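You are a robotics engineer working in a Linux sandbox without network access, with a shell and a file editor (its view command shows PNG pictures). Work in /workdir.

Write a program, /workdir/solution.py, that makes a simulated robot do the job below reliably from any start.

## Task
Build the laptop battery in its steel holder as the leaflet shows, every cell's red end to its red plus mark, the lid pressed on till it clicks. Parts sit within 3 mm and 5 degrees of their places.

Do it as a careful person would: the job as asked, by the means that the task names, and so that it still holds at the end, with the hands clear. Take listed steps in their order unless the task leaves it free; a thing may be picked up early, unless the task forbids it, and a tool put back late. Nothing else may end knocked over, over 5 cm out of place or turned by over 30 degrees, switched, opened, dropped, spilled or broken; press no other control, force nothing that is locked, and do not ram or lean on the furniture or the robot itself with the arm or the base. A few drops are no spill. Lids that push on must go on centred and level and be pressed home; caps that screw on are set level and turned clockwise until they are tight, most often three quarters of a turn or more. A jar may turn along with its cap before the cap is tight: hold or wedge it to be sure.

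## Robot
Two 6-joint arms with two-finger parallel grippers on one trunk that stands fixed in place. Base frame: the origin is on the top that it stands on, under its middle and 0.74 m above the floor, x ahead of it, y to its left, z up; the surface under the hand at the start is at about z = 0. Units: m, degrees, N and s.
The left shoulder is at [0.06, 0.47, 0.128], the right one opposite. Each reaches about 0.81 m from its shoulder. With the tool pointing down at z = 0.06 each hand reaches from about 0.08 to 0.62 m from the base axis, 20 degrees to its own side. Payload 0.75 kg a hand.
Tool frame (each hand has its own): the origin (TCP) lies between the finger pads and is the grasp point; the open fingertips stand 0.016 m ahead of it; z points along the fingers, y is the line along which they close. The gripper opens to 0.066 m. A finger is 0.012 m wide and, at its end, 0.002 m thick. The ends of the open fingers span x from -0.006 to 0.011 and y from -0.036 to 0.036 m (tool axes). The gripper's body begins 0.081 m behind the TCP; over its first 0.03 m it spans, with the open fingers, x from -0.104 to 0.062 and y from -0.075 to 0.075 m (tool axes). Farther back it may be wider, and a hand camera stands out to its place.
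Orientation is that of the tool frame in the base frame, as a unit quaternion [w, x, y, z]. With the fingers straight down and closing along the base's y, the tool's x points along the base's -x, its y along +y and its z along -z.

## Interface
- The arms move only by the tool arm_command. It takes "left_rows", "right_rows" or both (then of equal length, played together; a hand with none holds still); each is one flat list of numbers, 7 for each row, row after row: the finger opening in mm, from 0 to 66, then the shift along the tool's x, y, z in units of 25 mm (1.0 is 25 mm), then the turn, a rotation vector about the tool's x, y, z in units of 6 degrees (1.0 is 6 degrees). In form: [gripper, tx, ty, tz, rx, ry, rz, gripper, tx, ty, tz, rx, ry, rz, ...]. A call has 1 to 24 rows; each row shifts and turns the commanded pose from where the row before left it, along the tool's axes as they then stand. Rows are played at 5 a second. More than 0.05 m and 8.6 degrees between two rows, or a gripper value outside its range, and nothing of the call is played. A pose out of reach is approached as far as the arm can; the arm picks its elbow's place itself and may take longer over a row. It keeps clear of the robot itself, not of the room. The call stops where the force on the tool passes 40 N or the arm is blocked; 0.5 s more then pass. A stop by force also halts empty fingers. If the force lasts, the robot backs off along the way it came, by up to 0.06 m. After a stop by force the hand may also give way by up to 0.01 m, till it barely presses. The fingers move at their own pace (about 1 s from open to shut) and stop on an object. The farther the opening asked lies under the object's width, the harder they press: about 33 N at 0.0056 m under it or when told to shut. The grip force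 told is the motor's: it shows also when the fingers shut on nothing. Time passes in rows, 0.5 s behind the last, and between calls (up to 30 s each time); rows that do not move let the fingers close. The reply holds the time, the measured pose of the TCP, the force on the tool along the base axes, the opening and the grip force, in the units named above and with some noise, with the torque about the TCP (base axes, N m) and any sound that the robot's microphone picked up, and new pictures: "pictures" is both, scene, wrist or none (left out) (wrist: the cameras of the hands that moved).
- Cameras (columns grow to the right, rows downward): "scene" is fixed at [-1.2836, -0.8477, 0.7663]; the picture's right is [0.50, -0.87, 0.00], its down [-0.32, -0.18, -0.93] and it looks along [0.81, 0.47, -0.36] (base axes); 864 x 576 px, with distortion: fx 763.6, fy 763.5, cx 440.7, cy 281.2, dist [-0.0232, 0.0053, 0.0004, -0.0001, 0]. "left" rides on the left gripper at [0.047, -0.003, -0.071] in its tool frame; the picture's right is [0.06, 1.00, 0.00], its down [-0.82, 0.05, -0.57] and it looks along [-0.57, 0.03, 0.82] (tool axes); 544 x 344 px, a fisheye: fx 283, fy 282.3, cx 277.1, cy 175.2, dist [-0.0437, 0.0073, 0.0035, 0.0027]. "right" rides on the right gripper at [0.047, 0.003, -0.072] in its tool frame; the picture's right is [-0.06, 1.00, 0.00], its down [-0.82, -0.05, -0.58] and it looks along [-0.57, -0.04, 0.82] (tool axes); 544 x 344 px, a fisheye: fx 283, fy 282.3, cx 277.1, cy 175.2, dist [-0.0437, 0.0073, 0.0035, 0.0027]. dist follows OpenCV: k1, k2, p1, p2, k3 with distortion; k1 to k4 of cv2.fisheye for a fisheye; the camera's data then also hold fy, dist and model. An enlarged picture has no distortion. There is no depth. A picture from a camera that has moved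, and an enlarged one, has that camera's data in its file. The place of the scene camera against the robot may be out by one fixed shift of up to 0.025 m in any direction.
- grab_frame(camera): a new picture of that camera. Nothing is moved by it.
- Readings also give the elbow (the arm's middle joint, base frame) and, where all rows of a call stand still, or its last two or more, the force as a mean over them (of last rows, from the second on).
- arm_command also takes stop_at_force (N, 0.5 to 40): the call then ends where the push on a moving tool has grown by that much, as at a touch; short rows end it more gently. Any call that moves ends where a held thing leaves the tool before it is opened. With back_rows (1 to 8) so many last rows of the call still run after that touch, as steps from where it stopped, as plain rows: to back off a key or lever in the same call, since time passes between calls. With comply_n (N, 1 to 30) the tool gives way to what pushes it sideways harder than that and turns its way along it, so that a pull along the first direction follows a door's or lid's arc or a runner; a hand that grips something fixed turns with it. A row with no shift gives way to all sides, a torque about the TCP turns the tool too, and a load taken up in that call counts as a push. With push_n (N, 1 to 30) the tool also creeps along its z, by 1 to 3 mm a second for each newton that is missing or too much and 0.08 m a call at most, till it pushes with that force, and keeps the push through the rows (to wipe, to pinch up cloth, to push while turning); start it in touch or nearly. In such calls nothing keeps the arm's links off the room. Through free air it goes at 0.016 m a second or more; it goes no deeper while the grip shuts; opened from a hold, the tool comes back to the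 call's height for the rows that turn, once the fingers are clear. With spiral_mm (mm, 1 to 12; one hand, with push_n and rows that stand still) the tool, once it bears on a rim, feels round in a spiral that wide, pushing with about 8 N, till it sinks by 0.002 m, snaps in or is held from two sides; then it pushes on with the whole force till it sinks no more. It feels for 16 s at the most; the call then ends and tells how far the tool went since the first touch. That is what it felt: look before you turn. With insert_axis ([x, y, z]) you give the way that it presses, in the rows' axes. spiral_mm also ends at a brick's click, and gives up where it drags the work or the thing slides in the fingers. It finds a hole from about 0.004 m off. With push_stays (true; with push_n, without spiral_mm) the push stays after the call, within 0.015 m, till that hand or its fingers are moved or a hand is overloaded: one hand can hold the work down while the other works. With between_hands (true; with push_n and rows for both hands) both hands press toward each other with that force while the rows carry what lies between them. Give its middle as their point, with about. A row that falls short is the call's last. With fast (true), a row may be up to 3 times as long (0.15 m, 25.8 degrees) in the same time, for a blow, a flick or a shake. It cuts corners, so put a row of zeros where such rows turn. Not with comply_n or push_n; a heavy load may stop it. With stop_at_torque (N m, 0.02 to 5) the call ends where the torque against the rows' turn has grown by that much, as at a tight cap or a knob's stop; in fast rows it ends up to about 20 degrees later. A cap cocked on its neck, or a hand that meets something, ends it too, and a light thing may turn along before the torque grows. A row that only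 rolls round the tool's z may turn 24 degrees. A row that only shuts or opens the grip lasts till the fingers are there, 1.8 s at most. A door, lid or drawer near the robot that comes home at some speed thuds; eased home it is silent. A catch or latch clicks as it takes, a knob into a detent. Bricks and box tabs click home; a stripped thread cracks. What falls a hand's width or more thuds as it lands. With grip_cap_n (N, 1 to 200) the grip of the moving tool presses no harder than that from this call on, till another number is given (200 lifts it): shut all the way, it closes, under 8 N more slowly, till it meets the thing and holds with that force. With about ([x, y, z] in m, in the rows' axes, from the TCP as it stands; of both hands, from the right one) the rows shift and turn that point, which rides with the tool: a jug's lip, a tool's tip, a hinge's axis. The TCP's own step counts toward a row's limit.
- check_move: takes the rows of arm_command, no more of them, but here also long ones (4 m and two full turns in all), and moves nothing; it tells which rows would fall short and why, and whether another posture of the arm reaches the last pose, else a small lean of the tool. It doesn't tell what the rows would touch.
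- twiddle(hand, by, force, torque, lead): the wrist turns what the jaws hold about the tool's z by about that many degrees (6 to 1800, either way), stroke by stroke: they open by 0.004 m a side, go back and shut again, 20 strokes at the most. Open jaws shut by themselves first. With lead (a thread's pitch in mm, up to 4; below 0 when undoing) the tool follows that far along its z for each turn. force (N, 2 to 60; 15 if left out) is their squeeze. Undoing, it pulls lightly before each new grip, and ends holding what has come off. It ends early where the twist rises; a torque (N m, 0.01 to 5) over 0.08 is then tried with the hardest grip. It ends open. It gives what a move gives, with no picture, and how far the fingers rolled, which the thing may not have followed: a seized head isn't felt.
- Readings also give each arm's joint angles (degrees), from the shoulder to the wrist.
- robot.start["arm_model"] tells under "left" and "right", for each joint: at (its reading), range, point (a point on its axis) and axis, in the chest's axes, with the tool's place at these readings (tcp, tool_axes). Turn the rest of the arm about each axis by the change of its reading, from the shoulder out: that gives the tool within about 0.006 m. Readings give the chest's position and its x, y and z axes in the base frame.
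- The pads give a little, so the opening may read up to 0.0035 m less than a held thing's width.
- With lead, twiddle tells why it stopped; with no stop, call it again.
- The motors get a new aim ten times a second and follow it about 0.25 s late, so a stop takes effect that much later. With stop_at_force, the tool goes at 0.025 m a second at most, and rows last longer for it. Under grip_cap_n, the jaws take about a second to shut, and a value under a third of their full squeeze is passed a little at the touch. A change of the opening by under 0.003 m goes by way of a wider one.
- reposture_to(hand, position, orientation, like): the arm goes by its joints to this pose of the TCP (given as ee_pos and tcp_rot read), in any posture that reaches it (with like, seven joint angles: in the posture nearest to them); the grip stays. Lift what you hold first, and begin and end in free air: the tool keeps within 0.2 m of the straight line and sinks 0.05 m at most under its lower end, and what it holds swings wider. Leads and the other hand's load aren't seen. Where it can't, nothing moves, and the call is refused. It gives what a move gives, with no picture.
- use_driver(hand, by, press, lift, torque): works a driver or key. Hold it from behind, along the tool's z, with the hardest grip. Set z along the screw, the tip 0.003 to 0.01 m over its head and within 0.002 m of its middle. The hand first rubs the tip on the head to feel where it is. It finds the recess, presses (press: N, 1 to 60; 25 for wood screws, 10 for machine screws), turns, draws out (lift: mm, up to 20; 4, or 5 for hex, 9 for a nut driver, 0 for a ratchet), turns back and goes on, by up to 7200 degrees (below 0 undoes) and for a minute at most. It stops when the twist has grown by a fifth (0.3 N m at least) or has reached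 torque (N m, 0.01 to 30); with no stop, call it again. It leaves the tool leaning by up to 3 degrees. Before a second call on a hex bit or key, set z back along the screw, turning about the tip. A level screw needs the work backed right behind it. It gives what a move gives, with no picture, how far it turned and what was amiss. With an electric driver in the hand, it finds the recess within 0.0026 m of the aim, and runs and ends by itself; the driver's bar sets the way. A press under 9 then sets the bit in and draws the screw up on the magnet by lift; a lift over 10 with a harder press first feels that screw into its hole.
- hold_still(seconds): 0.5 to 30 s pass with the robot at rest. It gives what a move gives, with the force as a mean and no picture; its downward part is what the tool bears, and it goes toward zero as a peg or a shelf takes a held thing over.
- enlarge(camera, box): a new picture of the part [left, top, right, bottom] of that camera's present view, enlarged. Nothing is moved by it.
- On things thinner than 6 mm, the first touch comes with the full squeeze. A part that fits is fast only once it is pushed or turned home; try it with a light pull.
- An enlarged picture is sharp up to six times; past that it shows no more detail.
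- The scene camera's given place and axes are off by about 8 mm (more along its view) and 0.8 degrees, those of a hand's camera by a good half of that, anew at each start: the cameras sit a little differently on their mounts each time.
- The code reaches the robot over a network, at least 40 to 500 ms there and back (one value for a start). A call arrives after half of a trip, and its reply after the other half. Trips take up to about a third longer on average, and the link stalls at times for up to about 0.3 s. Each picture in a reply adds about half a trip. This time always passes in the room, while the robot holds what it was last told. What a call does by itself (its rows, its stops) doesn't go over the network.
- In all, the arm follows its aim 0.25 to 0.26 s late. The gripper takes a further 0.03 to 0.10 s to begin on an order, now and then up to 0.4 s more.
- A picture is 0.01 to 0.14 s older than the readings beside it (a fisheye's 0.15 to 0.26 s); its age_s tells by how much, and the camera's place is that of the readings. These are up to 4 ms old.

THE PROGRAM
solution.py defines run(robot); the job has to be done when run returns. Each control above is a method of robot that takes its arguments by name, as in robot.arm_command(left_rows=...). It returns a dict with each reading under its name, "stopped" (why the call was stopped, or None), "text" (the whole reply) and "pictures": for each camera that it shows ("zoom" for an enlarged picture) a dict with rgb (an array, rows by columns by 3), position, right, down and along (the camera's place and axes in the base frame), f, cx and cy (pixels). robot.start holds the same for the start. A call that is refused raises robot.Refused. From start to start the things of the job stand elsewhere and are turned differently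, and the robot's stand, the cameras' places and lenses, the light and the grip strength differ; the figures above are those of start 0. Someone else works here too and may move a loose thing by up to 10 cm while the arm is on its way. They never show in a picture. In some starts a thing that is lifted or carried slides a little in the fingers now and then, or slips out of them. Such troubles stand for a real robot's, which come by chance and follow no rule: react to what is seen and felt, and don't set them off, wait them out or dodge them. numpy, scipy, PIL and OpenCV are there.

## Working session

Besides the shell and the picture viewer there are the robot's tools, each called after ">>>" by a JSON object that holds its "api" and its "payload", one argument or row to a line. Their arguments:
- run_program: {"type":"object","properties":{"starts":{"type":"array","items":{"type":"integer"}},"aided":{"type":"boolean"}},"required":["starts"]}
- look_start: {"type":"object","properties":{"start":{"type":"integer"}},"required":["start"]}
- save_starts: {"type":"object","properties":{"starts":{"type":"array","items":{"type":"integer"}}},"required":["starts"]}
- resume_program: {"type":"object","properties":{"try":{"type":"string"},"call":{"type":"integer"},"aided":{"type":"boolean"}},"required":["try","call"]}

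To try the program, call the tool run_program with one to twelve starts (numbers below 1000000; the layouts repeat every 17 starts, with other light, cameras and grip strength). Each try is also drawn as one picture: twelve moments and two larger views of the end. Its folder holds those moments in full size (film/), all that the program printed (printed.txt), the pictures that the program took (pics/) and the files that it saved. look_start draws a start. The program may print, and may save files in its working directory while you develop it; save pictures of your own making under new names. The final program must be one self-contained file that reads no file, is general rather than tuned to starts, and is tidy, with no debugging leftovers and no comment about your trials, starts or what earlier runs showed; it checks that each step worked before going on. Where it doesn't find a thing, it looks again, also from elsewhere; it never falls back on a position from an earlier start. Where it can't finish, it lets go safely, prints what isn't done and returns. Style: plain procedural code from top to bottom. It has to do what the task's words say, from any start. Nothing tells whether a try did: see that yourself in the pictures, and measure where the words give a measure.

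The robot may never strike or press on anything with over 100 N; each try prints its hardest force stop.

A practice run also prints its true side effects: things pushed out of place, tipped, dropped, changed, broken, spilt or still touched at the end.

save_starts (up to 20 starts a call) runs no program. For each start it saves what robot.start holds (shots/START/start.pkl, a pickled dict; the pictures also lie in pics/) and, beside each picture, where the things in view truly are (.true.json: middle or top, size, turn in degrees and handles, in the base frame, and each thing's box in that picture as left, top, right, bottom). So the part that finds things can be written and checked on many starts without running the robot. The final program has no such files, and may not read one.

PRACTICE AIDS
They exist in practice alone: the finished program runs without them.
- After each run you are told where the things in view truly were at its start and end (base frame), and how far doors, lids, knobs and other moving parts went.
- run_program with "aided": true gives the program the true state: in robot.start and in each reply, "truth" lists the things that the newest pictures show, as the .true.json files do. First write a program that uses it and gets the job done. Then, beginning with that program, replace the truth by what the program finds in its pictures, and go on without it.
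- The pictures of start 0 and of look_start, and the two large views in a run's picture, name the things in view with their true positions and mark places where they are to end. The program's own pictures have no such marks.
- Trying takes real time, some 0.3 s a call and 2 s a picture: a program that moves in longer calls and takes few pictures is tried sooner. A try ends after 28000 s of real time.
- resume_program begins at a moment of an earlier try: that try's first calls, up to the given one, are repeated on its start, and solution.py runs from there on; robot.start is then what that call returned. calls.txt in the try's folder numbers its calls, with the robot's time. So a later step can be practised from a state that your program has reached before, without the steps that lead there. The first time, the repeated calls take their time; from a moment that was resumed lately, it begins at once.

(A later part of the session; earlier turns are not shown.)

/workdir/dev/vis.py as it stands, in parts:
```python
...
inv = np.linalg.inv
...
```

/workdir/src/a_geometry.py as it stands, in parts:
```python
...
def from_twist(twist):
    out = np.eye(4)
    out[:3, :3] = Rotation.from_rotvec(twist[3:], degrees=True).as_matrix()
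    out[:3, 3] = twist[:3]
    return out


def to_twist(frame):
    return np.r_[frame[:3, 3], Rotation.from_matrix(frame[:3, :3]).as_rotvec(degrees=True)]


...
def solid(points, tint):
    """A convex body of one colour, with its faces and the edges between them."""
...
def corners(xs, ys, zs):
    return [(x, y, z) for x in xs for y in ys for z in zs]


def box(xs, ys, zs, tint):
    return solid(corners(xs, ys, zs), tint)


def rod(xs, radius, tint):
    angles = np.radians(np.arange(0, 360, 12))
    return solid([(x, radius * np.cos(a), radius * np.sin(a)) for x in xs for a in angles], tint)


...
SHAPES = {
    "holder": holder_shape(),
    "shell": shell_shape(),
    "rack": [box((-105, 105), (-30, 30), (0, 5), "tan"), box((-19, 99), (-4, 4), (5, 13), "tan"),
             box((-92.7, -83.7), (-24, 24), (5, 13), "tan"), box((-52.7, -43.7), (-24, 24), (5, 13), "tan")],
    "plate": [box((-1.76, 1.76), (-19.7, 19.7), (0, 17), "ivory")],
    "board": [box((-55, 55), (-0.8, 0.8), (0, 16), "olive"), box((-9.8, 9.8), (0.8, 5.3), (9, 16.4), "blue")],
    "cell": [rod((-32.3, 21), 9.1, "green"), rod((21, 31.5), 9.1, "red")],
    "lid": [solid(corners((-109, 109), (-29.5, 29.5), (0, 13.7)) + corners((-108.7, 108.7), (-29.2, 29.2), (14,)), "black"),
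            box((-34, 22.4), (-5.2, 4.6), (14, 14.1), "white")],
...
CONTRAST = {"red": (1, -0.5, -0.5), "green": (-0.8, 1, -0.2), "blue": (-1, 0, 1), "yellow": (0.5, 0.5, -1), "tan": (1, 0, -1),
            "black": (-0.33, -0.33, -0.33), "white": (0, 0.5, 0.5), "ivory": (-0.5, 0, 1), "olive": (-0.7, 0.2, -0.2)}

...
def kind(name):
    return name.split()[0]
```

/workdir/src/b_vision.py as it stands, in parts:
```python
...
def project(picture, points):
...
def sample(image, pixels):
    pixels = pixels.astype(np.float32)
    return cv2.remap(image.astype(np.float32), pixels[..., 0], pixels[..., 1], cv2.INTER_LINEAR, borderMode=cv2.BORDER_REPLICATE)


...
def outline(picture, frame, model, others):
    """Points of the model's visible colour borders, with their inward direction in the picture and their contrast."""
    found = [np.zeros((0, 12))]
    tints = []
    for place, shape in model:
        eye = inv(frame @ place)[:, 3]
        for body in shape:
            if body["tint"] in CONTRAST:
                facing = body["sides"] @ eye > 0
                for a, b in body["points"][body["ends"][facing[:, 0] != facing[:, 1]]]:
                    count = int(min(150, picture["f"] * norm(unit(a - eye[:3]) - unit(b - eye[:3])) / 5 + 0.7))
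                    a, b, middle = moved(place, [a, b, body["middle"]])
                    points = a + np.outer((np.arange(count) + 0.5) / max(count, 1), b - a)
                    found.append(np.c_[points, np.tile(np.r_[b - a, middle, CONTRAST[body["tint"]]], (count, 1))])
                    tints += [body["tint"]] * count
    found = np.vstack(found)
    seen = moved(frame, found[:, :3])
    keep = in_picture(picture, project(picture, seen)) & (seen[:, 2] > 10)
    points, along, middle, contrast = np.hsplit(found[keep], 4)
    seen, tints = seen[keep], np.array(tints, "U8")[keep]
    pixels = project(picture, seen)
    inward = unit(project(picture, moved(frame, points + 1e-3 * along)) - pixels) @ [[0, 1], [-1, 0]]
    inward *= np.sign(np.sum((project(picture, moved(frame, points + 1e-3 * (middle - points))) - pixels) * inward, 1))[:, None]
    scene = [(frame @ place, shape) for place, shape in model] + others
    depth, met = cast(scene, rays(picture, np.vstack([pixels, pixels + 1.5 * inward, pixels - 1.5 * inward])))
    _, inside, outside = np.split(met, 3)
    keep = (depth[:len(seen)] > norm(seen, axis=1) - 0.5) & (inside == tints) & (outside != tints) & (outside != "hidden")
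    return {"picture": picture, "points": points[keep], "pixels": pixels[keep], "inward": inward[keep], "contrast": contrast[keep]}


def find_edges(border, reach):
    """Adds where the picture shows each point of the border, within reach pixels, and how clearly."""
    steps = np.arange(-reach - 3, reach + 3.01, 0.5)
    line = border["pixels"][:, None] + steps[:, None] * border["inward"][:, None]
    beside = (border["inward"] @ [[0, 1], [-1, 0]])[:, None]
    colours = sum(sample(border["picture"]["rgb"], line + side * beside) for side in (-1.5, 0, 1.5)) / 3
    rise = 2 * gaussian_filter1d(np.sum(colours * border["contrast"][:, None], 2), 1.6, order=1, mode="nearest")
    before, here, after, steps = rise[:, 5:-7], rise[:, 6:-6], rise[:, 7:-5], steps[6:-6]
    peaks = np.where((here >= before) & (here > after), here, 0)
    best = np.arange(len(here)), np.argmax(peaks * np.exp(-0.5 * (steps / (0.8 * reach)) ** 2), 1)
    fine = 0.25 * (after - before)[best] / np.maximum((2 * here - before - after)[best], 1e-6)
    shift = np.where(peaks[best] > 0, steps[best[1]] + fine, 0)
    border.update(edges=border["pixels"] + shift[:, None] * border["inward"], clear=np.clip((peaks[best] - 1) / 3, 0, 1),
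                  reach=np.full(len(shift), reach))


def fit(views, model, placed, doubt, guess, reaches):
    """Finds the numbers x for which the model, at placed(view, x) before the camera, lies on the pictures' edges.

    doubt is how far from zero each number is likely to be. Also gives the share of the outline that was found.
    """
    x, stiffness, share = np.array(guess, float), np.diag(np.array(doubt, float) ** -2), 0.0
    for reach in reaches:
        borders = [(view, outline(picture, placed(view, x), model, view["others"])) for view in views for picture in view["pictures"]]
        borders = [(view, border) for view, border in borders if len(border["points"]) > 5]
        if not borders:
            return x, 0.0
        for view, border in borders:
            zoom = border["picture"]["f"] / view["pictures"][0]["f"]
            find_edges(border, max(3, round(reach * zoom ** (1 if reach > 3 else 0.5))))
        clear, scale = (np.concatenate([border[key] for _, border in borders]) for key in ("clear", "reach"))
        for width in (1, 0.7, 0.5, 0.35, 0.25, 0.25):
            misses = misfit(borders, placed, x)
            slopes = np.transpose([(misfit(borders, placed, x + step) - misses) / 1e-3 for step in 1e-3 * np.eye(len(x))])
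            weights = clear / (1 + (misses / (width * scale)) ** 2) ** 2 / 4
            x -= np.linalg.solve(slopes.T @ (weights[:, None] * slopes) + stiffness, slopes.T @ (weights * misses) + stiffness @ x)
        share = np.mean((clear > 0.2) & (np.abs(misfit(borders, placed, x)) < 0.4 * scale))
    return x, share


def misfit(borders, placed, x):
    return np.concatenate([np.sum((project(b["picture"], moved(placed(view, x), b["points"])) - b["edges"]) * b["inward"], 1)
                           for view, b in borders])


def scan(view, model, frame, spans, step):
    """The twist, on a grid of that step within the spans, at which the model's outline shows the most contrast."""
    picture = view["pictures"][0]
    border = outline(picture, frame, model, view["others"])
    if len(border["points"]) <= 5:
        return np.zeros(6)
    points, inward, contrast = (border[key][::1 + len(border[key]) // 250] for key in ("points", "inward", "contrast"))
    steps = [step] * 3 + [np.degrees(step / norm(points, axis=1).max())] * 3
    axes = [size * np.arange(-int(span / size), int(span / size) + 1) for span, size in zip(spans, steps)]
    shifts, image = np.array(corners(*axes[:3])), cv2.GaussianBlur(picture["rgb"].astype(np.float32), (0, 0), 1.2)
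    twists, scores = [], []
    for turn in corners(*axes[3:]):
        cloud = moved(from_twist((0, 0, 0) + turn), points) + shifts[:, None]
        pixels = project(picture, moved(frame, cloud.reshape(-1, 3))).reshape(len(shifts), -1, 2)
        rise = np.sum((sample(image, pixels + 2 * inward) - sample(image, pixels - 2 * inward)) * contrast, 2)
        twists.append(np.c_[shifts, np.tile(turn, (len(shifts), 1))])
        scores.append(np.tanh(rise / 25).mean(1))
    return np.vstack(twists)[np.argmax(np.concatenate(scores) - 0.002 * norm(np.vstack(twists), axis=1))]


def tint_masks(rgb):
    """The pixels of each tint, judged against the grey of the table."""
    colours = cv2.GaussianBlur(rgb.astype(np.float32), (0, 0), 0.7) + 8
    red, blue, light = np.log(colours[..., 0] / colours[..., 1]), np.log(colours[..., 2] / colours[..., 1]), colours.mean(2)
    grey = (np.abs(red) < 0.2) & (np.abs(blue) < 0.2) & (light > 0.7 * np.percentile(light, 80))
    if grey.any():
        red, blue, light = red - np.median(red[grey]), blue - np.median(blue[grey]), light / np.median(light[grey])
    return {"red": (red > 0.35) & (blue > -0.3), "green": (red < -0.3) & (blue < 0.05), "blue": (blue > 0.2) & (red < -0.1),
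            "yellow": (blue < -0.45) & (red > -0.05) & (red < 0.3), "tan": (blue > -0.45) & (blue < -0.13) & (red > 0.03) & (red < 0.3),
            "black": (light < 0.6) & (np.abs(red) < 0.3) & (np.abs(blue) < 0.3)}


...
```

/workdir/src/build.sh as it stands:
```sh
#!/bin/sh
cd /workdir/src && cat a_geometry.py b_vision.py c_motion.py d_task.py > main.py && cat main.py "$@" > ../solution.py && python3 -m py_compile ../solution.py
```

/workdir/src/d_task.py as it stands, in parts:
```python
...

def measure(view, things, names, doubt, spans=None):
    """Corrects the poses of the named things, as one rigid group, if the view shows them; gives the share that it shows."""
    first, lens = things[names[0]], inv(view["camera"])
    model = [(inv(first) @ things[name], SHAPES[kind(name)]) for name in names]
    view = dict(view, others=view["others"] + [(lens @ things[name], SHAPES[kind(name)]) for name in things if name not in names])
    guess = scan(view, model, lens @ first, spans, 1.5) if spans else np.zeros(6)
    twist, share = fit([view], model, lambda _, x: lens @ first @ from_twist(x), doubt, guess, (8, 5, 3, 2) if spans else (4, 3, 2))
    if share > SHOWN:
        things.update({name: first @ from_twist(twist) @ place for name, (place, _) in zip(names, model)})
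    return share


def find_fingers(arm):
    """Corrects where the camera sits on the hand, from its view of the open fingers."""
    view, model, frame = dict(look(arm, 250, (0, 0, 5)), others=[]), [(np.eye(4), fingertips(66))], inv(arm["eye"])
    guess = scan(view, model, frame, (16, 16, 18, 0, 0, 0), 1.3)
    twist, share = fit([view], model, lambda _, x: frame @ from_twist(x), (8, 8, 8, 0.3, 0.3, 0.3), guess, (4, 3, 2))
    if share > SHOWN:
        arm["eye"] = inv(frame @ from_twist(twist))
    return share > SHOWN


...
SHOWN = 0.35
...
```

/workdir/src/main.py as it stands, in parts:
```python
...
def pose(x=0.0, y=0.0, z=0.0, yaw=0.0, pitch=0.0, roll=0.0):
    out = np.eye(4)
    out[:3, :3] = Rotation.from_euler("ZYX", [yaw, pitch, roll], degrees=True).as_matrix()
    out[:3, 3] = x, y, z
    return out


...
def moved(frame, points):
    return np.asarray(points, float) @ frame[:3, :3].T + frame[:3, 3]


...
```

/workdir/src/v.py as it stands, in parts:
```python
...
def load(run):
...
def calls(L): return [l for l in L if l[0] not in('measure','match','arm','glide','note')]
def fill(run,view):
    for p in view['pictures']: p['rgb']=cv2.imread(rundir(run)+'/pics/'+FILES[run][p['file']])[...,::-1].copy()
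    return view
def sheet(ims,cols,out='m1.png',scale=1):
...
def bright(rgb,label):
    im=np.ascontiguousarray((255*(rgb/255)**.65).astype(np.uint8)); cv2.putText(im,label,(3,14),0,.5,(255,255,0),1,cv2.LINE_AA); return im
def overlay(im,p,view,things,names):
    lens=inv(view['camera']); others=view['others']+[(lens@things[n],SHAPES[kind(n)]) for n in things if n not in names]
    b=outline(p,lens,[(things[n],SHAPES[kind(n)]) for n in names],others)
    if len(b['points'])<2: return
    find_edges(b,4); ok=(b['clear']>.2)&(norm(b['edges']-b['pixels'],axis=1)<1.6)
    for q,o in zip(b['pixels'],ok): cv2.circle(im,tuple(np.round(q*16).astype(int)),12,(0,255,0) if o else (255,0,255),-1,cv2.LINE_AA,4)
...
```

View /workdir/pics/m1.png

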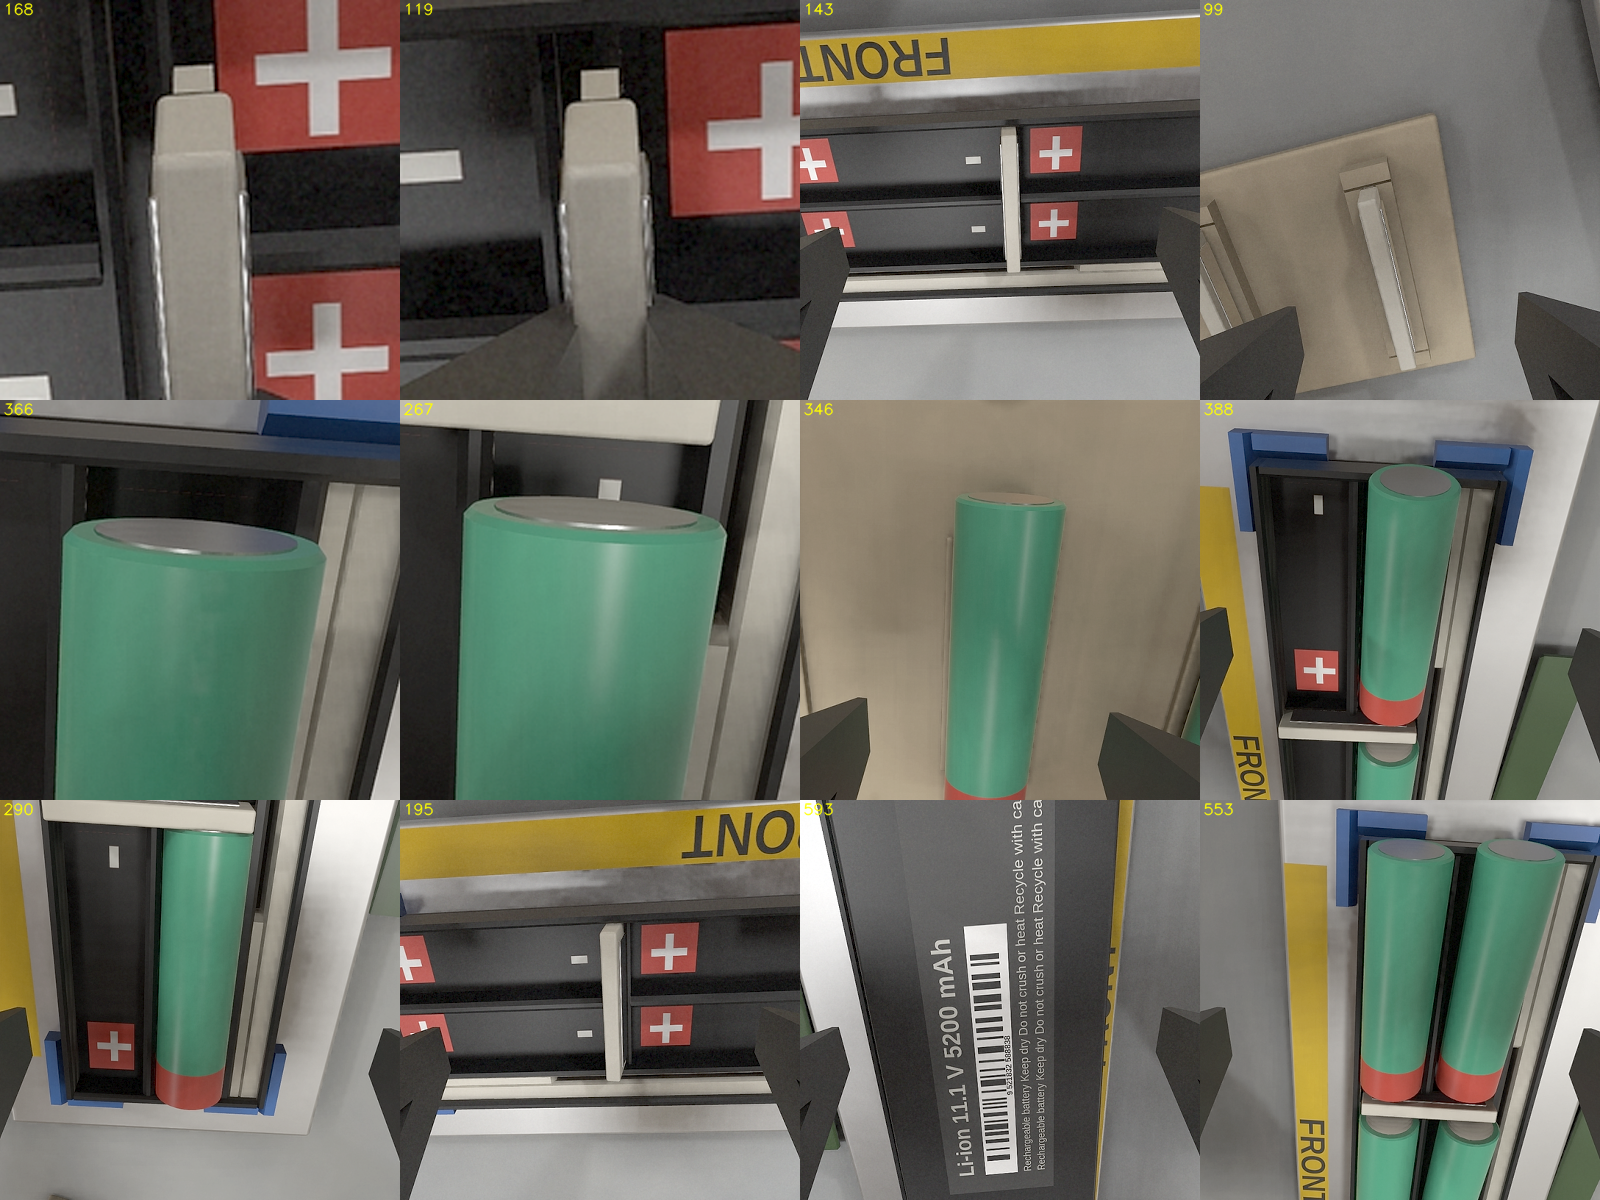

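```bash
cd /workdir/src && grep  "TEXT\|==\|Error" ../runs/014_start9/dev.txt | grep -v "TEXT None stops so far" | cut -c1-260 | head -30; python3 - <<'E'
from v import *
import json
for s in (1,9):
    for f in sorted(glob.glob(f'/workdir/shots/{s}/pics/*scene.true.json')):
        d=json.load(open(f)); d=d if isinstance(d,list) else d.get('things',d)
        print([(x['name'][-9:],(1000*np.array(x['centre'][:2])).round().tolist(),x['yaw']) for x in d])
L=load('14:9')
for t,k,r in L:
    if t=='match' and 'tan' in k['args'][1]: print(r[0])
E
```

```text
3 TEXT None left hand out of reach, approached as far as the arm can: row 14 (row 14: joint 5 at its end (1 is at the shoulder); short by 0.008 m and 1.0 degrees)
24 TEXT None right hand out of reach, approached as far as the arm can: row 14 (row 14: joint 5 at its end (1 is at the shoulder); short by 0.007 m and 1.0 degrees)
44 == pick shell t= 51.3
62 == place shell t= 122.7
63 TEXT stopped in row 12 (left hand): the held thing left the tool; the commanded pose is now the measured one stopped in row 12 (left hand): the held thing left the tool; the commanded pose is now the measured one
91 == pick plate 1 t= 163.9
110 TEXT stopped in row 2 (left hand): the force on the tool passed its limit at 45 N (the readings are from after the stop); the commanded pose is now the measured one stops so far: 1, the hardest at 45 N | stopped in row 2 (left hand): the force on the tool 
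113 == place plate 1 t= 200.9
138 == pick plate 2 t= 240.3
156 TEXT stopped in row 2 (left hand): the force on the tool passed its limit at 41 N (the readings are from after the stop); the commanded pose is now the measured one stops so far: 2, the hardest at 45 N | stopped in row 2 (left hand): the force on the tool 
160 == place plate 2 t= 280.5
187 == pick board t= 321.2
188 TEXT None left hand out of reach, approached as far as the arm can: row 23 (row 23: joint 6 at its end (1 is at the shoulder); short by 0.002 m and 4.0 degrees) | stops so far: 2, the hardest at 45 N
189 TEXT None left hand out of reach, approached as far as the arm can: row 1 (row 1: joint 6 at its end (1 is at the shoulder); short by 0.001 m and 7.0 degrees) | stops so far: 2, the hardest at 45 N
209 == place board t= 357.1
210 TEXT None left hand out of reach, approached as far as the arm can: row 6 (row 6: joint 6 at its end (1 is at the shoulder); short by 0.013 m and 0.0 degrees) | stops so far: 2, the hardest at 45 N
214 TEXT None left hand out of reach, approached as far as the arm can: row 12 (row 12: the arm would meet the robot's body; short by 0.019 m and 5.0 degrees) | stops so far: 2, the hardest at 45 N
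217 TEXT None left hand out of reach, approached as far as the arm can: row 1 (row 1: the arm would meet the robot's body; short by 0.021 m and 6.0 degrees) | stops so far: 2, the hardest at 45 N
218 TEXT None left hand out of reach, approached as far as the arm can: row 1 (row 1: the arm would meet the robot's body; short by 0.022 m and 6.0 degrees) | stops so far: 2, the hardest at 45 N
223 TEXT None left hand out of reach, approached as far as the arm can: row 1 (row 1: the arm would meet the robot's body; short by 0.004 m and 0.0 degrees) | stops so far: 2, the hardest at 45 N
224 TEXT None left hand out of reach, approached as far as the arm can: row 1 (row 1: the arm would meet the robot's body; short by 0.02 m and 0.0 degrees) | stops so far: 2, the hardest at 45 N
227 TEXT None left hand out of reach, approached as far as the arm can: row 1 (row 1: the arm would meet the robot's body; short by 0.006 m and 0.0 degrees) | stops so far: 2, the hardest at 45 N
227 == pick cell 1 t= 92.0
248 == place cell 1 t= 417.7
278 == pick cell 2 t= 460.6
298 == place cell 2 t= 492.3
325 == pick cell 3 t= 529.8
345 == place cell 3 t= 561.4
370 == pick cell 4 t= 596.3
390 == place cell 4 t= 629.0
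[('ry holder', [178.0, -45.0], 78.0), ('ery shell', [251.0, 230.0], 87.0), ('act plate', [4.0, 109.0], 98.0), ('act plate', [-2.0, 149.0], 98.0), ('ion board', [-17.0, 235.0], 98.0), ('hium cell', [199.0, -370.0], 164.0), ('hium cell', [212.0, -322.0], -16.0), ('hium cell', [226.0, -274.0], 164.0), ('hium cell', [103.0, -343.0], 164.0), ('hium cell', [116.0, -295.0], 164.0), ('hium cell', [130.0, -247.0], -16.0), ('ttery lid', [165.0, 234.0], 90.0), ('cell rack', [164.0, -309.0], 74.0), ('arts rack', [-9.0, 196.0], 98.0)]
[('ry holder', [165.0, -52.0], 113.0), ('ery shell', [250.0, 254.0], 90.0), ('act plate', [4.0, 128.0], 98.0), ('act plate', [-1.0, 168.0], 98.0), ('ion board', [-15.0, 255.0], 98.0), ('hium cell', [179.0, -374.0], 166.0), ('hium cell', [191.0, -325.0], -14.0), ('hium cell', [203.0, -277.0], 166.0), ('hium cell', [82.0, -350.0], 166.0), ('hium cell', [94.0, -301.0], 166.0), ('hium cell', [106.0, -253.0], -14.0), ('ttery lid', [100.0, 246.0], 83.0), ('cell rack', [142.0, -313.0], 76.0)]
(np.float32(0.78983754), array([[  0.1 ,   0.99,   0.  ,  -7.5 ],
       [ -0.99,   0.1 ,   0.  , 212.5 ],
       [  0.  ,   0.  ,   1.  ,   0.  ],
       [  0.  ,   0.  ,   0.  ,   1.  ]]))
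```

```bash
cd /workdir/src && python3 - <<'E'
from v import *
import json
for s in range(17):
    T=[]
    for f in sorted(glob.glob(f'/workdir/shots/{s}/pics/*.true.json')):
        d=json.load(open(f)); T+=d if isinstance(d,list) else d.get('things',d)
    lf=[x for x in T if x['name']=='leaflet']
    if not lf: print(s,'none'); continue
    lf=lf[0]; P=pose(*1000*np.array(lf['centre'][:2]),0,lf['yaw'])
    if s==0: print(lf)
    out=[]
    ps={tuple(x['centre']):x for x in T if x['name']=='contact plate'}.values()
    hs=[pose(*1000*np.array(x['centre'][:2]),16,x['yaw']+90) for x in ps]
    h=[x for x in T if 'holder' in x['name']][0]
    hs+=[pose(*1000*np.array(h['centre'][:2]),25,h['yaw'])@pose(a*36,-5,0,90) for a in(-1,1)]
    for H in hs:
        pts=moved(inv(P)@H,[(106,y,97) for y in np.linspace(-75,75,16)]); w=500*lf['size'][0]
        gap=np.maximum(-96.5+.51*pts[:,2]-pts[:,1],np.abs(pts[:,0])-w); out.append((int(H[0,3]),int(gap.min())))
    print(s,(1000*np.array(lf['centre'][:2])).round(),lf['yaw'],out)
E
```

```text
{'name': 'leaflet', 'centre': [0.415, -0.091, 0.133], 'size': [0.42, 0.193, 0.265], 'yaw': -102.0, 'tilt': 0, 'foot_top_z': [0.0, 0.265], 'box': [-34, -10, 94, 200]}
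0 [415. -91.] -102.0 [(189, 54), (186, 48), (136, 139), (156, 105)]
1 none
2 [355. -67.] -87.0 [(185, 30), (187, 30), (138, 56), (127, 71)]
3 [387. -50.] -85.0 [(217, 27), (217, 30), (128, 98), (145, 87)]
4 [438. -34.] -99.0 [(208, 33), (219, 33), (130, 155), (150, 124)]
5 none
6 none
7 [ 411. -115.] -78.0 [(209, 53), (212, 59), (130, 90), (153, 81)]
8 [407. -81.] -91.0 [(189, 50), (204, 34), (150, 112), (143, 118)]
9 none
10 [398. 121.] -100.0 [(296, 10), (296, 49), (146, 77), (157, 54)]
11 none
12 [411.  56.] -83.0 [(213, 77), (223, 77), (145, 105), (129, 129)]
13 [415. -46.] -72.0 [(192, 104), (195, 113), (151, 55), (136, 91)]
14 [410.  28.] -91.0 [(187, 66), (196, 66), (132, 116), (157, 91)]
15 [407. -66.] -83.0 [(227, 36), (224, 44), (141, 96), (163, 82)]
16 [440. -13.] -95.0 [(217, 57), (214, 58), (168, 117), (138, 141)]
```

```bash
cd /workdir/src && python3 - <<'E'
from v import *
L=load('14:0'); C=calls(L)
for n in (44,95,115,142,145,164,189,194,197,216,239,339,552):
    for m in (n,n+1,n+2):
        r=C[m][2]
        if r.get('pictures'):
            print(m,[(x['name'][-5:],(1000*np.array(x['centre'])).round().tolist(),(1000*np.array(x['size'])).round().tolist(),x['yaw'],x['tilt']) for x in r['truth'] if 'plate' in x['name'] or 'board' in x['name']]); break
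print([x for x in C[44][2]['truth'] if 'lid' in x['name']], [x for x in C[339][2]['truth'] if 'lith' in x['name']][0])
E
```

```text
44 [('plate', [189.0, -157.0, 14.0], [4.0, 40.0, 17.0], -95.0, 0), ('plate', [186.0, -197.0, 14.0], [4.0, 40.0, 17.0], -95.0, 0), ('board', [181.0, -285.0, 13.0], [110.0, 6.0, 17.0], -95.0, 1)]
96 [('plate', [194.0, -155.0, 14.0], [4.0, 40.0, 17.0], -86.0, 0), ('plate', [197.0, -195.0, 14.0], [4.0, 40.0, 17.0], -86.0, 0), ('board', [206.0, -283.0, 13.0], [110.0, 6.0, 17.0], -86.0, 2)]
115 [('plate', [144.0, 57.0, 66.0], [4.0, 40.0, 17.0], -74.0, 1), ('plate', [188.0, -202.0, 14.0], [4.0, 40.0, 17.0], -95.0, 0), ('board', [184.0, -290.0, 13.0], [110.0, 6.0, 17.0], -95.0, 2)]
142 [('plate', [135.0, 52.0, 23.0], [4.0, 40.0, 17.0], -73.0, 0), ('plate', [188.0, -202.0, 14.0], [4.0, 40.0, 17.0], -95.0, 0), ('board', [184.0, -290.0, 13.0], [110.0, 6.0, 17.0], -95.0, 2)]
145 [('plate', [135.0, 52.0, 23.0], [4.0, 40.0, 17.0], -73.0, 0), ('plate', [188.0, -202.0, 14.0], [4.0, 40.0, 17.0], -95.0, 0), ('board', [184.0, -290.0, 13.0], [110.0, 6.0, 17.0], -95.0, 2)]
164 [('plate', [135.0, 52.0, 23.0], [4.0, 40.0, 17.0], -73.0, 0), ('plate', [159.0, -18.0, 69.0], [4.0, 40.0, 17.0], -74.0, 0), ('board', [182.0, -295.0, 13.0], [110.0, 6.0, 17.0], -95.0, 2)]
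189 [('plate', [135.0, 53.0, 23.0], [4.0, 40.0, 17.0], -73.0, 0), ('plate', [155.0, -16.0, 23.0], [4.0, 40.0, 17.0], -73.0, 2), ('board', [182.0, -295.0, 13.0], [110.0, 6.0, 17.0], -95.0, 2)]
194 [('plate', [135.0, 52.0, 23.0], [4.0, 40.0, 17.0], -73.0, 0), ('plate', [156.0, -18.0, 22.0], [4.0, 40.0, 17.0], -74.0, 9), ('board', [182.0, -295.0, 13.0], [110.0, 6.0, 17.0], -95.0, 2)]
197 [('plate', [135.0, 52.0, 23.0], [4.0, 40.0, 17.0], -73.0, 0), ('plate', [156.0, -18.0, 22.0], [4.0, 40.0, 17.0], -74.0, 9), ('board', [182.0, -295.0, 13.0], [110.0, 6.0, 17.0], -95.0, 2)]
216 [('plate', [135.0, 52.0, 23.0], [4.0, 40.0, 17.0], -73.0, 0), ('plate', [156.0, -18.0, 22.0], [4.0, 40.0, 17.0], -74.0, 9), ('board', [178.0, 25.0, 65.0], [110.0, 6.0, 17.0], -74.0, 1)]
239 [('plate', [136.0, 52.0, 23.0], [4.0, 40.0, 17.0], -73.0, 0), ('plate', [156.0, -18.0, 22.0], [4.0, 40.0, 17.0], -74.0, 9), ('board', [209.0, 35.0, 3.0], [110.0, 6.0, 17.0], -75.0, 90)]
339 [('plate', [135.0, 54.0, 22.0], [4.0, 40.0, 17.0], -74.0, 9), ('plate', [156.0, -16.0, 23.0], [4.0, 40.0, 17.0], -73.0, 5), ('board', [209.0, 35.0, 3.0], [110.0, 6.0, 17.0], -75.0, 90)]
552 [('plate', [136.0, 55.0, 22.0], [4.0, 40.0, 17.0], -74.0, 8), ('plate', [156.0, -15.0, 22.0], [4.0, 40.0, 17.0], -74.0, 8), ('board', [209.0, 35.0, 3.0], [110.0, 6.0, 17.0], -75.0, 90)]
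[{'name': 'battery lid', 'centre': [0.076, -0.241, 0.007], 'size': [0.218, 0.059, 0.014], 'yaw': -86.0, 'tilt': 0, 'foot_top_z': [0.0, 0.014]}] {'name': 'lithium cell', 'centre': [0.052, 0.328, 0.014], 'size': [0.065, 0.018, 0.018], 'yaw': -8.0, 'tilt': 0, 'foot_top_z': [0.005, 0.023]}
```

```bash
cd /workdir/src && cp -r . ../src_v1 && python3 - <<'E'
s=open('a_geometry.py').read()
s=s.replace('''def rod(xs, radius, tint):
    angles = np.radians(np.arange(0, 360, 12))
    return solid([(x, radius * np.cos(a), radius * np.sin(a)) for x in xs for a in angles], tint)
''','''def rod(profile, tint):
    angles = np.radians(np.arange(0, 360, 12))
    return solid([(x, radius * np.cos(a), radius * np.sin(a)) for x, radius in profile for a in angles], tint)
''')
s=s.replace('''    "plate": [box((-1.76, 1.76), (-19.7, 19.7), (0, 17), "ivory")],
    "board": [box((-55, 55), (-0.8, 0.8), (0, 16), "olive"), box((-9.8, 9.8), (0.8, 5.3), (9, 16.4), "blue")],
    "cell": [rod((-32.3, 21), 9.1, "green"), rod((21, 31.5), 9.1, "red")],
''','''    "plate": [box((-1.5, 1.5), (-19.8, 19.8), (4.5, 17), "ivory"), box((-0.8, 0.8), (-19.8, 19.8), (0, 4.5), "ivory"),
              box((-1.75, 1.75), (-17.8, 17.8), (5.5, 15), "hidden")],
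    "board": [box((-55, 55), (-0.8, 0.8), (0, 16), "olive"), box((-9.8, 9.8), (0.8, 5.3), (9, 16.4), "blue")],
    "cell": [rod(((-32.3, 8.5), (-31.7, 9.1), (21, 9.1)), "green"), rod(((21, 9.1), (30.9, 9.1), (31.5, 8.5)), "red"),
             rod(((-32.5, 6.9), (-32, 6.9)), "metal"), rod(((31, 6), (31.6, 6), (32.5, 3.5)), "hidden")],
''')
s=s.replace('''"ivory": (-0.5, 0, 1), "olive": (-0.7, 0.2, -0.2)}''','''"ivory": (-0.5, 0, 1), "olive": (-1.2, 2, -0.8),
            "metal": (0.8, -1, 0.2)}''')
open('a_geometry.py','w').write(s)

s=open('b_vision.py').read()
old=s[s.index('    return {"picture": picture, "points"'):s.index('def find_edges')]
s=s.replace(old,'''    group = np.unique(np.char.add(tints, np.abs(along).argmax(1).astype(str))[keep], return_inverse=True)[1]
    return {"picture": picture, "points": points[keep], "pixels": pixels[keep], "inward": inward[keep], "contrast": contrast[keep],
            "tints": tints[keep], "worth": np.bincount(group)[group] ** -0.5}


''')
s=s.replace('''    """Points of the model's visible colour borders, with their inward direction in the picture and their contrast."""''','''    """Points of the model's visible colour borders, with their inward direction in the picture and their contrast.

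    A point is worth the more, the fewer others share its tint and direction.
    """''')
s=s.replace('''    doubt is how far from zero each number is likely to be. Also gives the share of the outline that was found.
    """
    x, stiffness, share = np.array(guess, float), np.diag(np.array(doubt, float) ** -2), 0.0''','''    doubt is how far from zero each number is likely to be.
    """
    x, stiffness = np.array(guess, float), np.diag(np.array(doubt, float) ** -2)''')
s=s.replace('''            return x, 0.0
''','''            break
''')
s=s.replace('''        share = np.mean((clear > 0.2) & (np.abs(misfit(borders, placed, x)) < 0.4 * scale))
    return x, share''','''    return x''')
old=s[s.index('def scan('):s.index('def tint_masks')]
s=s.replace(old,'''def contrast_at(border, pixels):
    """How plainly, from -1 to 1, the picture shows each point of the border at those pixels."""
    image = cv2.GaussianBlur(border["picture"]["rgb"].astype(np.float32), (0, 0), 1.2)
    rise = sample(image, pixels + 2 * border["inward"]) - sample(image, pixels - 2 * border["inward"])
    return np.tanh(np.sum(rise * border["contrast"], -1) / 15)


def shown(view, model, frame):
    """How plainly, up to 1, the view shows the borders of all the model's tints at that pose before the camera."""
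    borders = [outline(picture, frame, model, view["others"]) for picture in view["pictures"]]
    borders = [dict(border, plain=contrast_at(border, border["pixels"][None])[0]) for border in borders if len(border["points"]) > 5]
    if not borders:
        return 0.0
    plain, worth, tints = (np.concatenate([border[key] for border in borders]) for key in ("plain", "worth", "tints"))
    names, counts = np.unique(tints, return_counts=True)
    scores = [max(0.03, np.average(plain[tints == name], weights=worth[tints == name])) for name in names]
    return np.exp(np.average(np.log(scores), weights=np.minimum(counts, 10)))


def scan(view, model, frame, spans, step):
    """The twist, on a grid of that step within the spans, at which the model's outline shows the most contrast."""
    picture = view["pictures"][0]
    border = outline(picture, frame, model, view["others"])
    if len(border["points"]) <= 5:
        return np.zeros(6)
    few = np.unique((np.cumsum(border["worth"]) * 250 / border["worth"].sum()).astype(int), return_index=True)[1]
    worth = np.maximum(border["worth"], border["worth"].sum() / 250)[few]
    border.update({key: border[key][few] for key in ("points", "inward", "contrast")})
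    steps = [step] * 3 + [np.degrees(step / norm(border["points"], axis=1).max())] * 3
    axes = [size * np.arange(-int(span / size), int(span / size) + 1) for span, size in zip(spans, steps)]
    shifts, twists, scores = np.array(corners(*axes[:3])), [], []
    for turn in corners(*axes[3:]):
        cloud = moved(from_twist((0, 0, 0) + turn), border["points"]) + shifts[:, None]
        pixels = project(picture, moved(frame, cloud.reshape(-1, 3))).reshape(len(shifts), -1, 2)
        twists.append(np.c_[shifts, np.tile(turn, (len(shifts), 1))])
        scores.append(np.average(contrast_at(border, pixels), 1, worth))
    return np.vstack(twists)[np.argmax(np.concatenate(scores) - 0.003 * norm(np.vstack(twists), axis=1))]


''')
open('b_vision.py','w').write(s)
s=open('d_task.py').read()
old=s[s.index('def measure('):s.index('def find_fingers')]
s=s.replace(old,'''def measure(view, things, names, doubt, spans=None):
    """Corrects the poses of the named things, as one rigid group, if the view shows them; tells how plainly it does."""
    first, lens = things[names[0]], inv(view["camera"])
    model = [(inv(first) @ things[name], SHAPES[kind(name)]) for name in names]
    view = dict(view, others=view["others"] + [(lens @ things[name], SHAPES[kind(name)]) for name in things if name not in names])
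    guess = scan(view, model, lens @ first, spans, norm((lens @ first)[:3, 3]) / 100) if spans else np.zeros(6)
    found = first @ from_twist(fit([view], model, lambda _, x: lens @ first @ from_twist(x), doubt, guess, (5, 3, 3, 2)))
    score = shown(view, model, lens @ found)
    if score > SHOWN:
        things.update({name: found @ place for name, (place, _) in zip(names, model)})
    return score


''')
open('d_task.py','w').write(s)
E
./build.sh; cat > rp.py <<'E'
# replay recorded measures with the current code
from v import *
run=sys.argv[1]; L=load(run); ims=[]; show=[int(a) for a in sys.argv[3:]]
for t,k,r in L:
    if t=='measure' and kind(k['names'][0]) in sys.argv[2].split(',') and (not show or k['n'] in show):
        view=fill(run,k['view']); th=dict(k['things']); s=measure(view,th,k['names'],k['doubt'],k['spans']); n0=k['names'][0]
        print(k['n'],n0,'%.2f -> %.2f'%(r,s),to_twist(inv(k['things'][n0])@th[n0]).round(1),'z=%.1f'%th[n0][2,3])
        if show:
            p=view['pictures'][-1]; im=bright(p['rgb'],'%d %.2f'%(k['n'],s)); overlay(im,p,view,th,k['names']); ims.append(im)
if ims: sheet(ims,3)
E
python3 rp.py 14:0 cell,board,plate,rack,lid | head -64
```

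```text
96 rack 0.31 -> 0.88 [-2.9 19.8 -0.3 -0.  -0.   9.5] z=-0.3
99 rack 0.29 -> 0.06 [ 0.  0.  0.  0.  0. -0.] z=0.0
99 plate 1 0.14 -> 0.60 [-0.2 -0.  -0.  -0.  -0.   9.4] z=5.0
116 plate 1 0.48 -> 0.05 [0. 0. 0. 0. 0. 0.] z=57.4
119 plate 1 0.55 -> 0.49 [ 0.1  0.2  0.1 -0.9  0.5  0.7] z=29.9
143 plate 1 0.51 -> 0.47 [-0.   0.4  0.1 -0.1 -0.  -0.1] z=13.0
145 rack 0.81 -> 0.76 [ 5.   5.4 -1.4 -0.1  0.2  1. ] z=-1.4
148 rack 0.80 -> 0.56 [ 1.1  0.1 -1.1 -0.   0.1 -0.1] z=-2.7
148 plate 2 0.86 -> 0.87 [ 0.3 -0.1 -0.   0.   0.  -0. ] z=2.6
165 plate 2 0.60 -> 0.54 [ 0.2 -0.4  0.2 -3.2  1.3  0.4] z=58.6
168 plate 2 0.50 -> 0.65 [ 0.1 -0.2  0.1 -2.4  0.2  0.4] z=38.9
195 plate 2 0.32 -> 0.03 [0. 0. 0. 0. 0. 0.] z=13.2
197 rack 0.88 -> 0.61 [ 4.3 -2.9  0.6 -0.  -0.2  0. ] z=-2.1
200 rack 0.81 -> 0.69 [ 1.9 -0.1  0.5 -0.8  0.1  0. ] z=-1.6
200 board 0.61 -> 0.53 [ 0.   0.9  0.  -0.   0.   0. ] z=3.3
217 board 0.69 -> 0.64 [ 1.3 -0.1  0.   0.1  0.1 -0.2] z=54.8
220 board 0.37 -> 0.66 [ 0.  -0.7  0.4 -2.4  0.2  0. ] z=35.9
240 board 0.66 -> 0.03 [ 0.  0.  0. -0. -0.  0.] z=12.5
244 cell 1 0.91 -> 0.30 [ 0.  0.  0.  0.  0. -0.] z=14.0
247 cell 1 0.75 -> 0.29 [-0.  0.  0. -0.  0. -0.] z=11.3
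247 cell 1 0.78 -> 0.29 [ 0. -0.  0.  0. -0.  0.] z=12.8
264 cell 1 0.67 -> 0.43 [-1.7 -0.   0.5  0.   0.4  0.2] z=65.3
267 cell 1 0.68 -> 0.50 [-2.2 -0.   0.1  0.  -0.3 -0. ] z=43.9
290 cell 1 0.58 -> 0.16 [ 0.  0.  0. -0.  0. -0.] z=21.5
294 cell 2 1.00 -> 0.34 [ 0.  0.  0.  0.  0. -0.] z=14.0
297 cell 2 0.76 -> 0.29 [ 0. -0.  0.  0.  0.  0.] z=11.9
297 cell 2 0.78 -> 0.29 [ 0.  0.  0. -0.  0.  0.] z=12.5
314 cell 2 0.66 -> 0.52 [-2.4 -0.1  1.  -0.   1.3  0.3] z=67.8
317 cell 2 0.71 -> 0.54 [-2.4 -0.   0.2  0.  -0.5 -0. ] z=46.0
340 cell 2 0.76 -> 0.48 [-1.3  0.3  1.8 -0.   0.9 -0.6] z=23.8
343 cell 3 0.95 -> 0.30 [ 0.  0.  0.  0.  0. -0.] z=14.0
346 cell 3 0.89 -> 0.29 [ 0. -0.  0. -0. -0. -0.] z=11.6
346 cell 3 0.88 -> 0.29 [-0.  0.  0.  0. -0.  0.] z=12.3
363 cell 3 0.72 -> 0.48 [-0.4 -0.1  1.4  0.   0.5  0.1] z=68.5
366 cell 3 0.76 -> 0.28 [-0. -0.  0.  0.  0.  0.] z=45.3
388 cell 3 0.54 -> 0.61 [-1.7  0.2  1.2 -0.  -0.2 -0.5] z=23.1
392 cell 4 0.91 -> 0.30 [ 0. -0.  0.  0.  0. -0.] z=14.0
395 cell 4 0.78 -> 0.28 [-0.  0.  0. -0.  0.  0.] z=11.2
395 cell 4 0.78 -> 0.29 [-0.  0.  0. -0.  0.  0.] z=12.6
412 cell 4 0.77 -> 0.59 [-1.8 -0.   0.6 -0.  -0.3  0.3] z=65.8
415 cell 4 0.71 -> 0.26 [ 0.  0.  0.  0.  0. -0.] z=32.6
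440 cell 4 0.73 -> 0.49 [-1.7 -0.3  1.6 -0.   1.4  0.4] z=23.7
444 cell 5 1.00 -> 0.31 [ 0. -0.  0.  0.  0.  0.] z=14.0
447 cell 5 0.87 -> 0.29 [-0.  0.  0.  0.  0.  0.] z=12.0
447 cell 5 0.88 -> 0.30 [ 0.  0.  0.  0. -0. -0.] z=12.8
465 cell 5 0.77 -> 0.71 [ 0.  -0.1  0.5 -0.  -0.4  0.4] z=67.9
468 cell 5 0.75 -> 0.56 [-0.2  0.   0.2  0.  -0.9  0.1] z=44.6
490 cell 5 0.80 -> 0.30 [-0. -0.  0.  0. -0.  0.] z=23.3
500 cell 6 1.00 -> 0.49 [ 0.2  1.6 -2.3 -0.   0.  -2.2] z=11.7
503 cell 6 0.74 -> 0.29 [-0.  0.  0.  0.  0. -0.] z=11.0
503 cell 6 0.73 -> 0.29 [-0.  0.  0.  0. -0. -0.] z=11.2
527 cell 6 0.70 -> 0.30 [-0. -0. -0.  0. -0. -0.] z=66.2
530 cell 6 0.70 -> 0.36 [-0.2  0.   0.9 -0.   1.  -0.2] z=49.4
553 cell 6 0.58 -> 0.87 [-0.8 -0.1  0.3 -0.   0.1  0. ] z=24.1
556 lid 0.98 -> 0.85 [-0.1  1.5 -0.9 -0.  -0.   0.4] z=-0.9
558 lid 0.99 -> 0.86 [ 0.2  0.1 -0.2 -0.1  0.1 -0. ] z=-1.1
558 lid 0.99 -> 0.86 [ 0. -0. -0. -0.  0. -0.] z=-1.1
574 lid 0.99 -> 0.87 [-0.7  0.   0.1 -0.2  0.2  0. ] z=62.5
576 lid 0.99 -> 0.87 [-0.  -0.  -0.1 -0.1  0.  -0. ] z=41.9
593 lid 0.37 -> 0.11 [ 0.  0.  0.  0.  0. -0.] z=19.7
```

```bash
cd /workdir/src && python3 - <<'E'
s=open('b_vision.py').read()
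s=s.replace('''weights=np.minimum(counts, 10)))''','''weights=np.minimum(counts, 10) * ~np.isin(names, FAINT) + 1e-6))''')
open('b_vision.py','w').write(s)
s=open('a_geometry.py').read()
s=s.replace('''            "metal": (0.8, -1, 0.2)}
''','''            "metal": (0.8, -1, 0.2)}
FAINT = ("metal", "olive")
''')
open('a_geometry.py','w').write(s)
E
./build.sh; python3 rp.py 14:0 cell,board,plate,rack 294 297 317 366 116 220 197 145
```

```text
116 plate 1 0.48 -> 0.05 [0. 0. 0. 0. 0. 0.] z=57.4
145 rack 0.81 -> 0.76 [ 5.   5.4 -1.4 -0.1  0.2  1. ] z=-1.4
197 rack 0.88 -> 0.57 [ 4.3 -2.9  0.6 -0.  -0.2  0. ] z=-2.1
220 board 0.37 -> 0.54 [ 0.  -0.7  0.4 -2.4  0.2  0. ] z=35.9
294 cell 2 1.00 -> 1.00 [-1.2 -0.8 -1.5 -0.  -0.   0.7] z=12.5
297 cell 2 0.76 -> 0.88 [ 0.1  0.1  0.9  0.  -0.   0.1] z=12.7
297 cell 2 0.78 -> 0.89 [-1.1  0.  -0.  -0.   0.   0. ] z=12.5
317 cell 2 0.71 -> 0.91 [-2.4 -0.   0.2  0.  -0.5 -0. ] z=46.0
366 cell 3 0.76 -> 0.86 [-0.8  0.   0.5 -0.  -1.1  0. ] z=45.7
```

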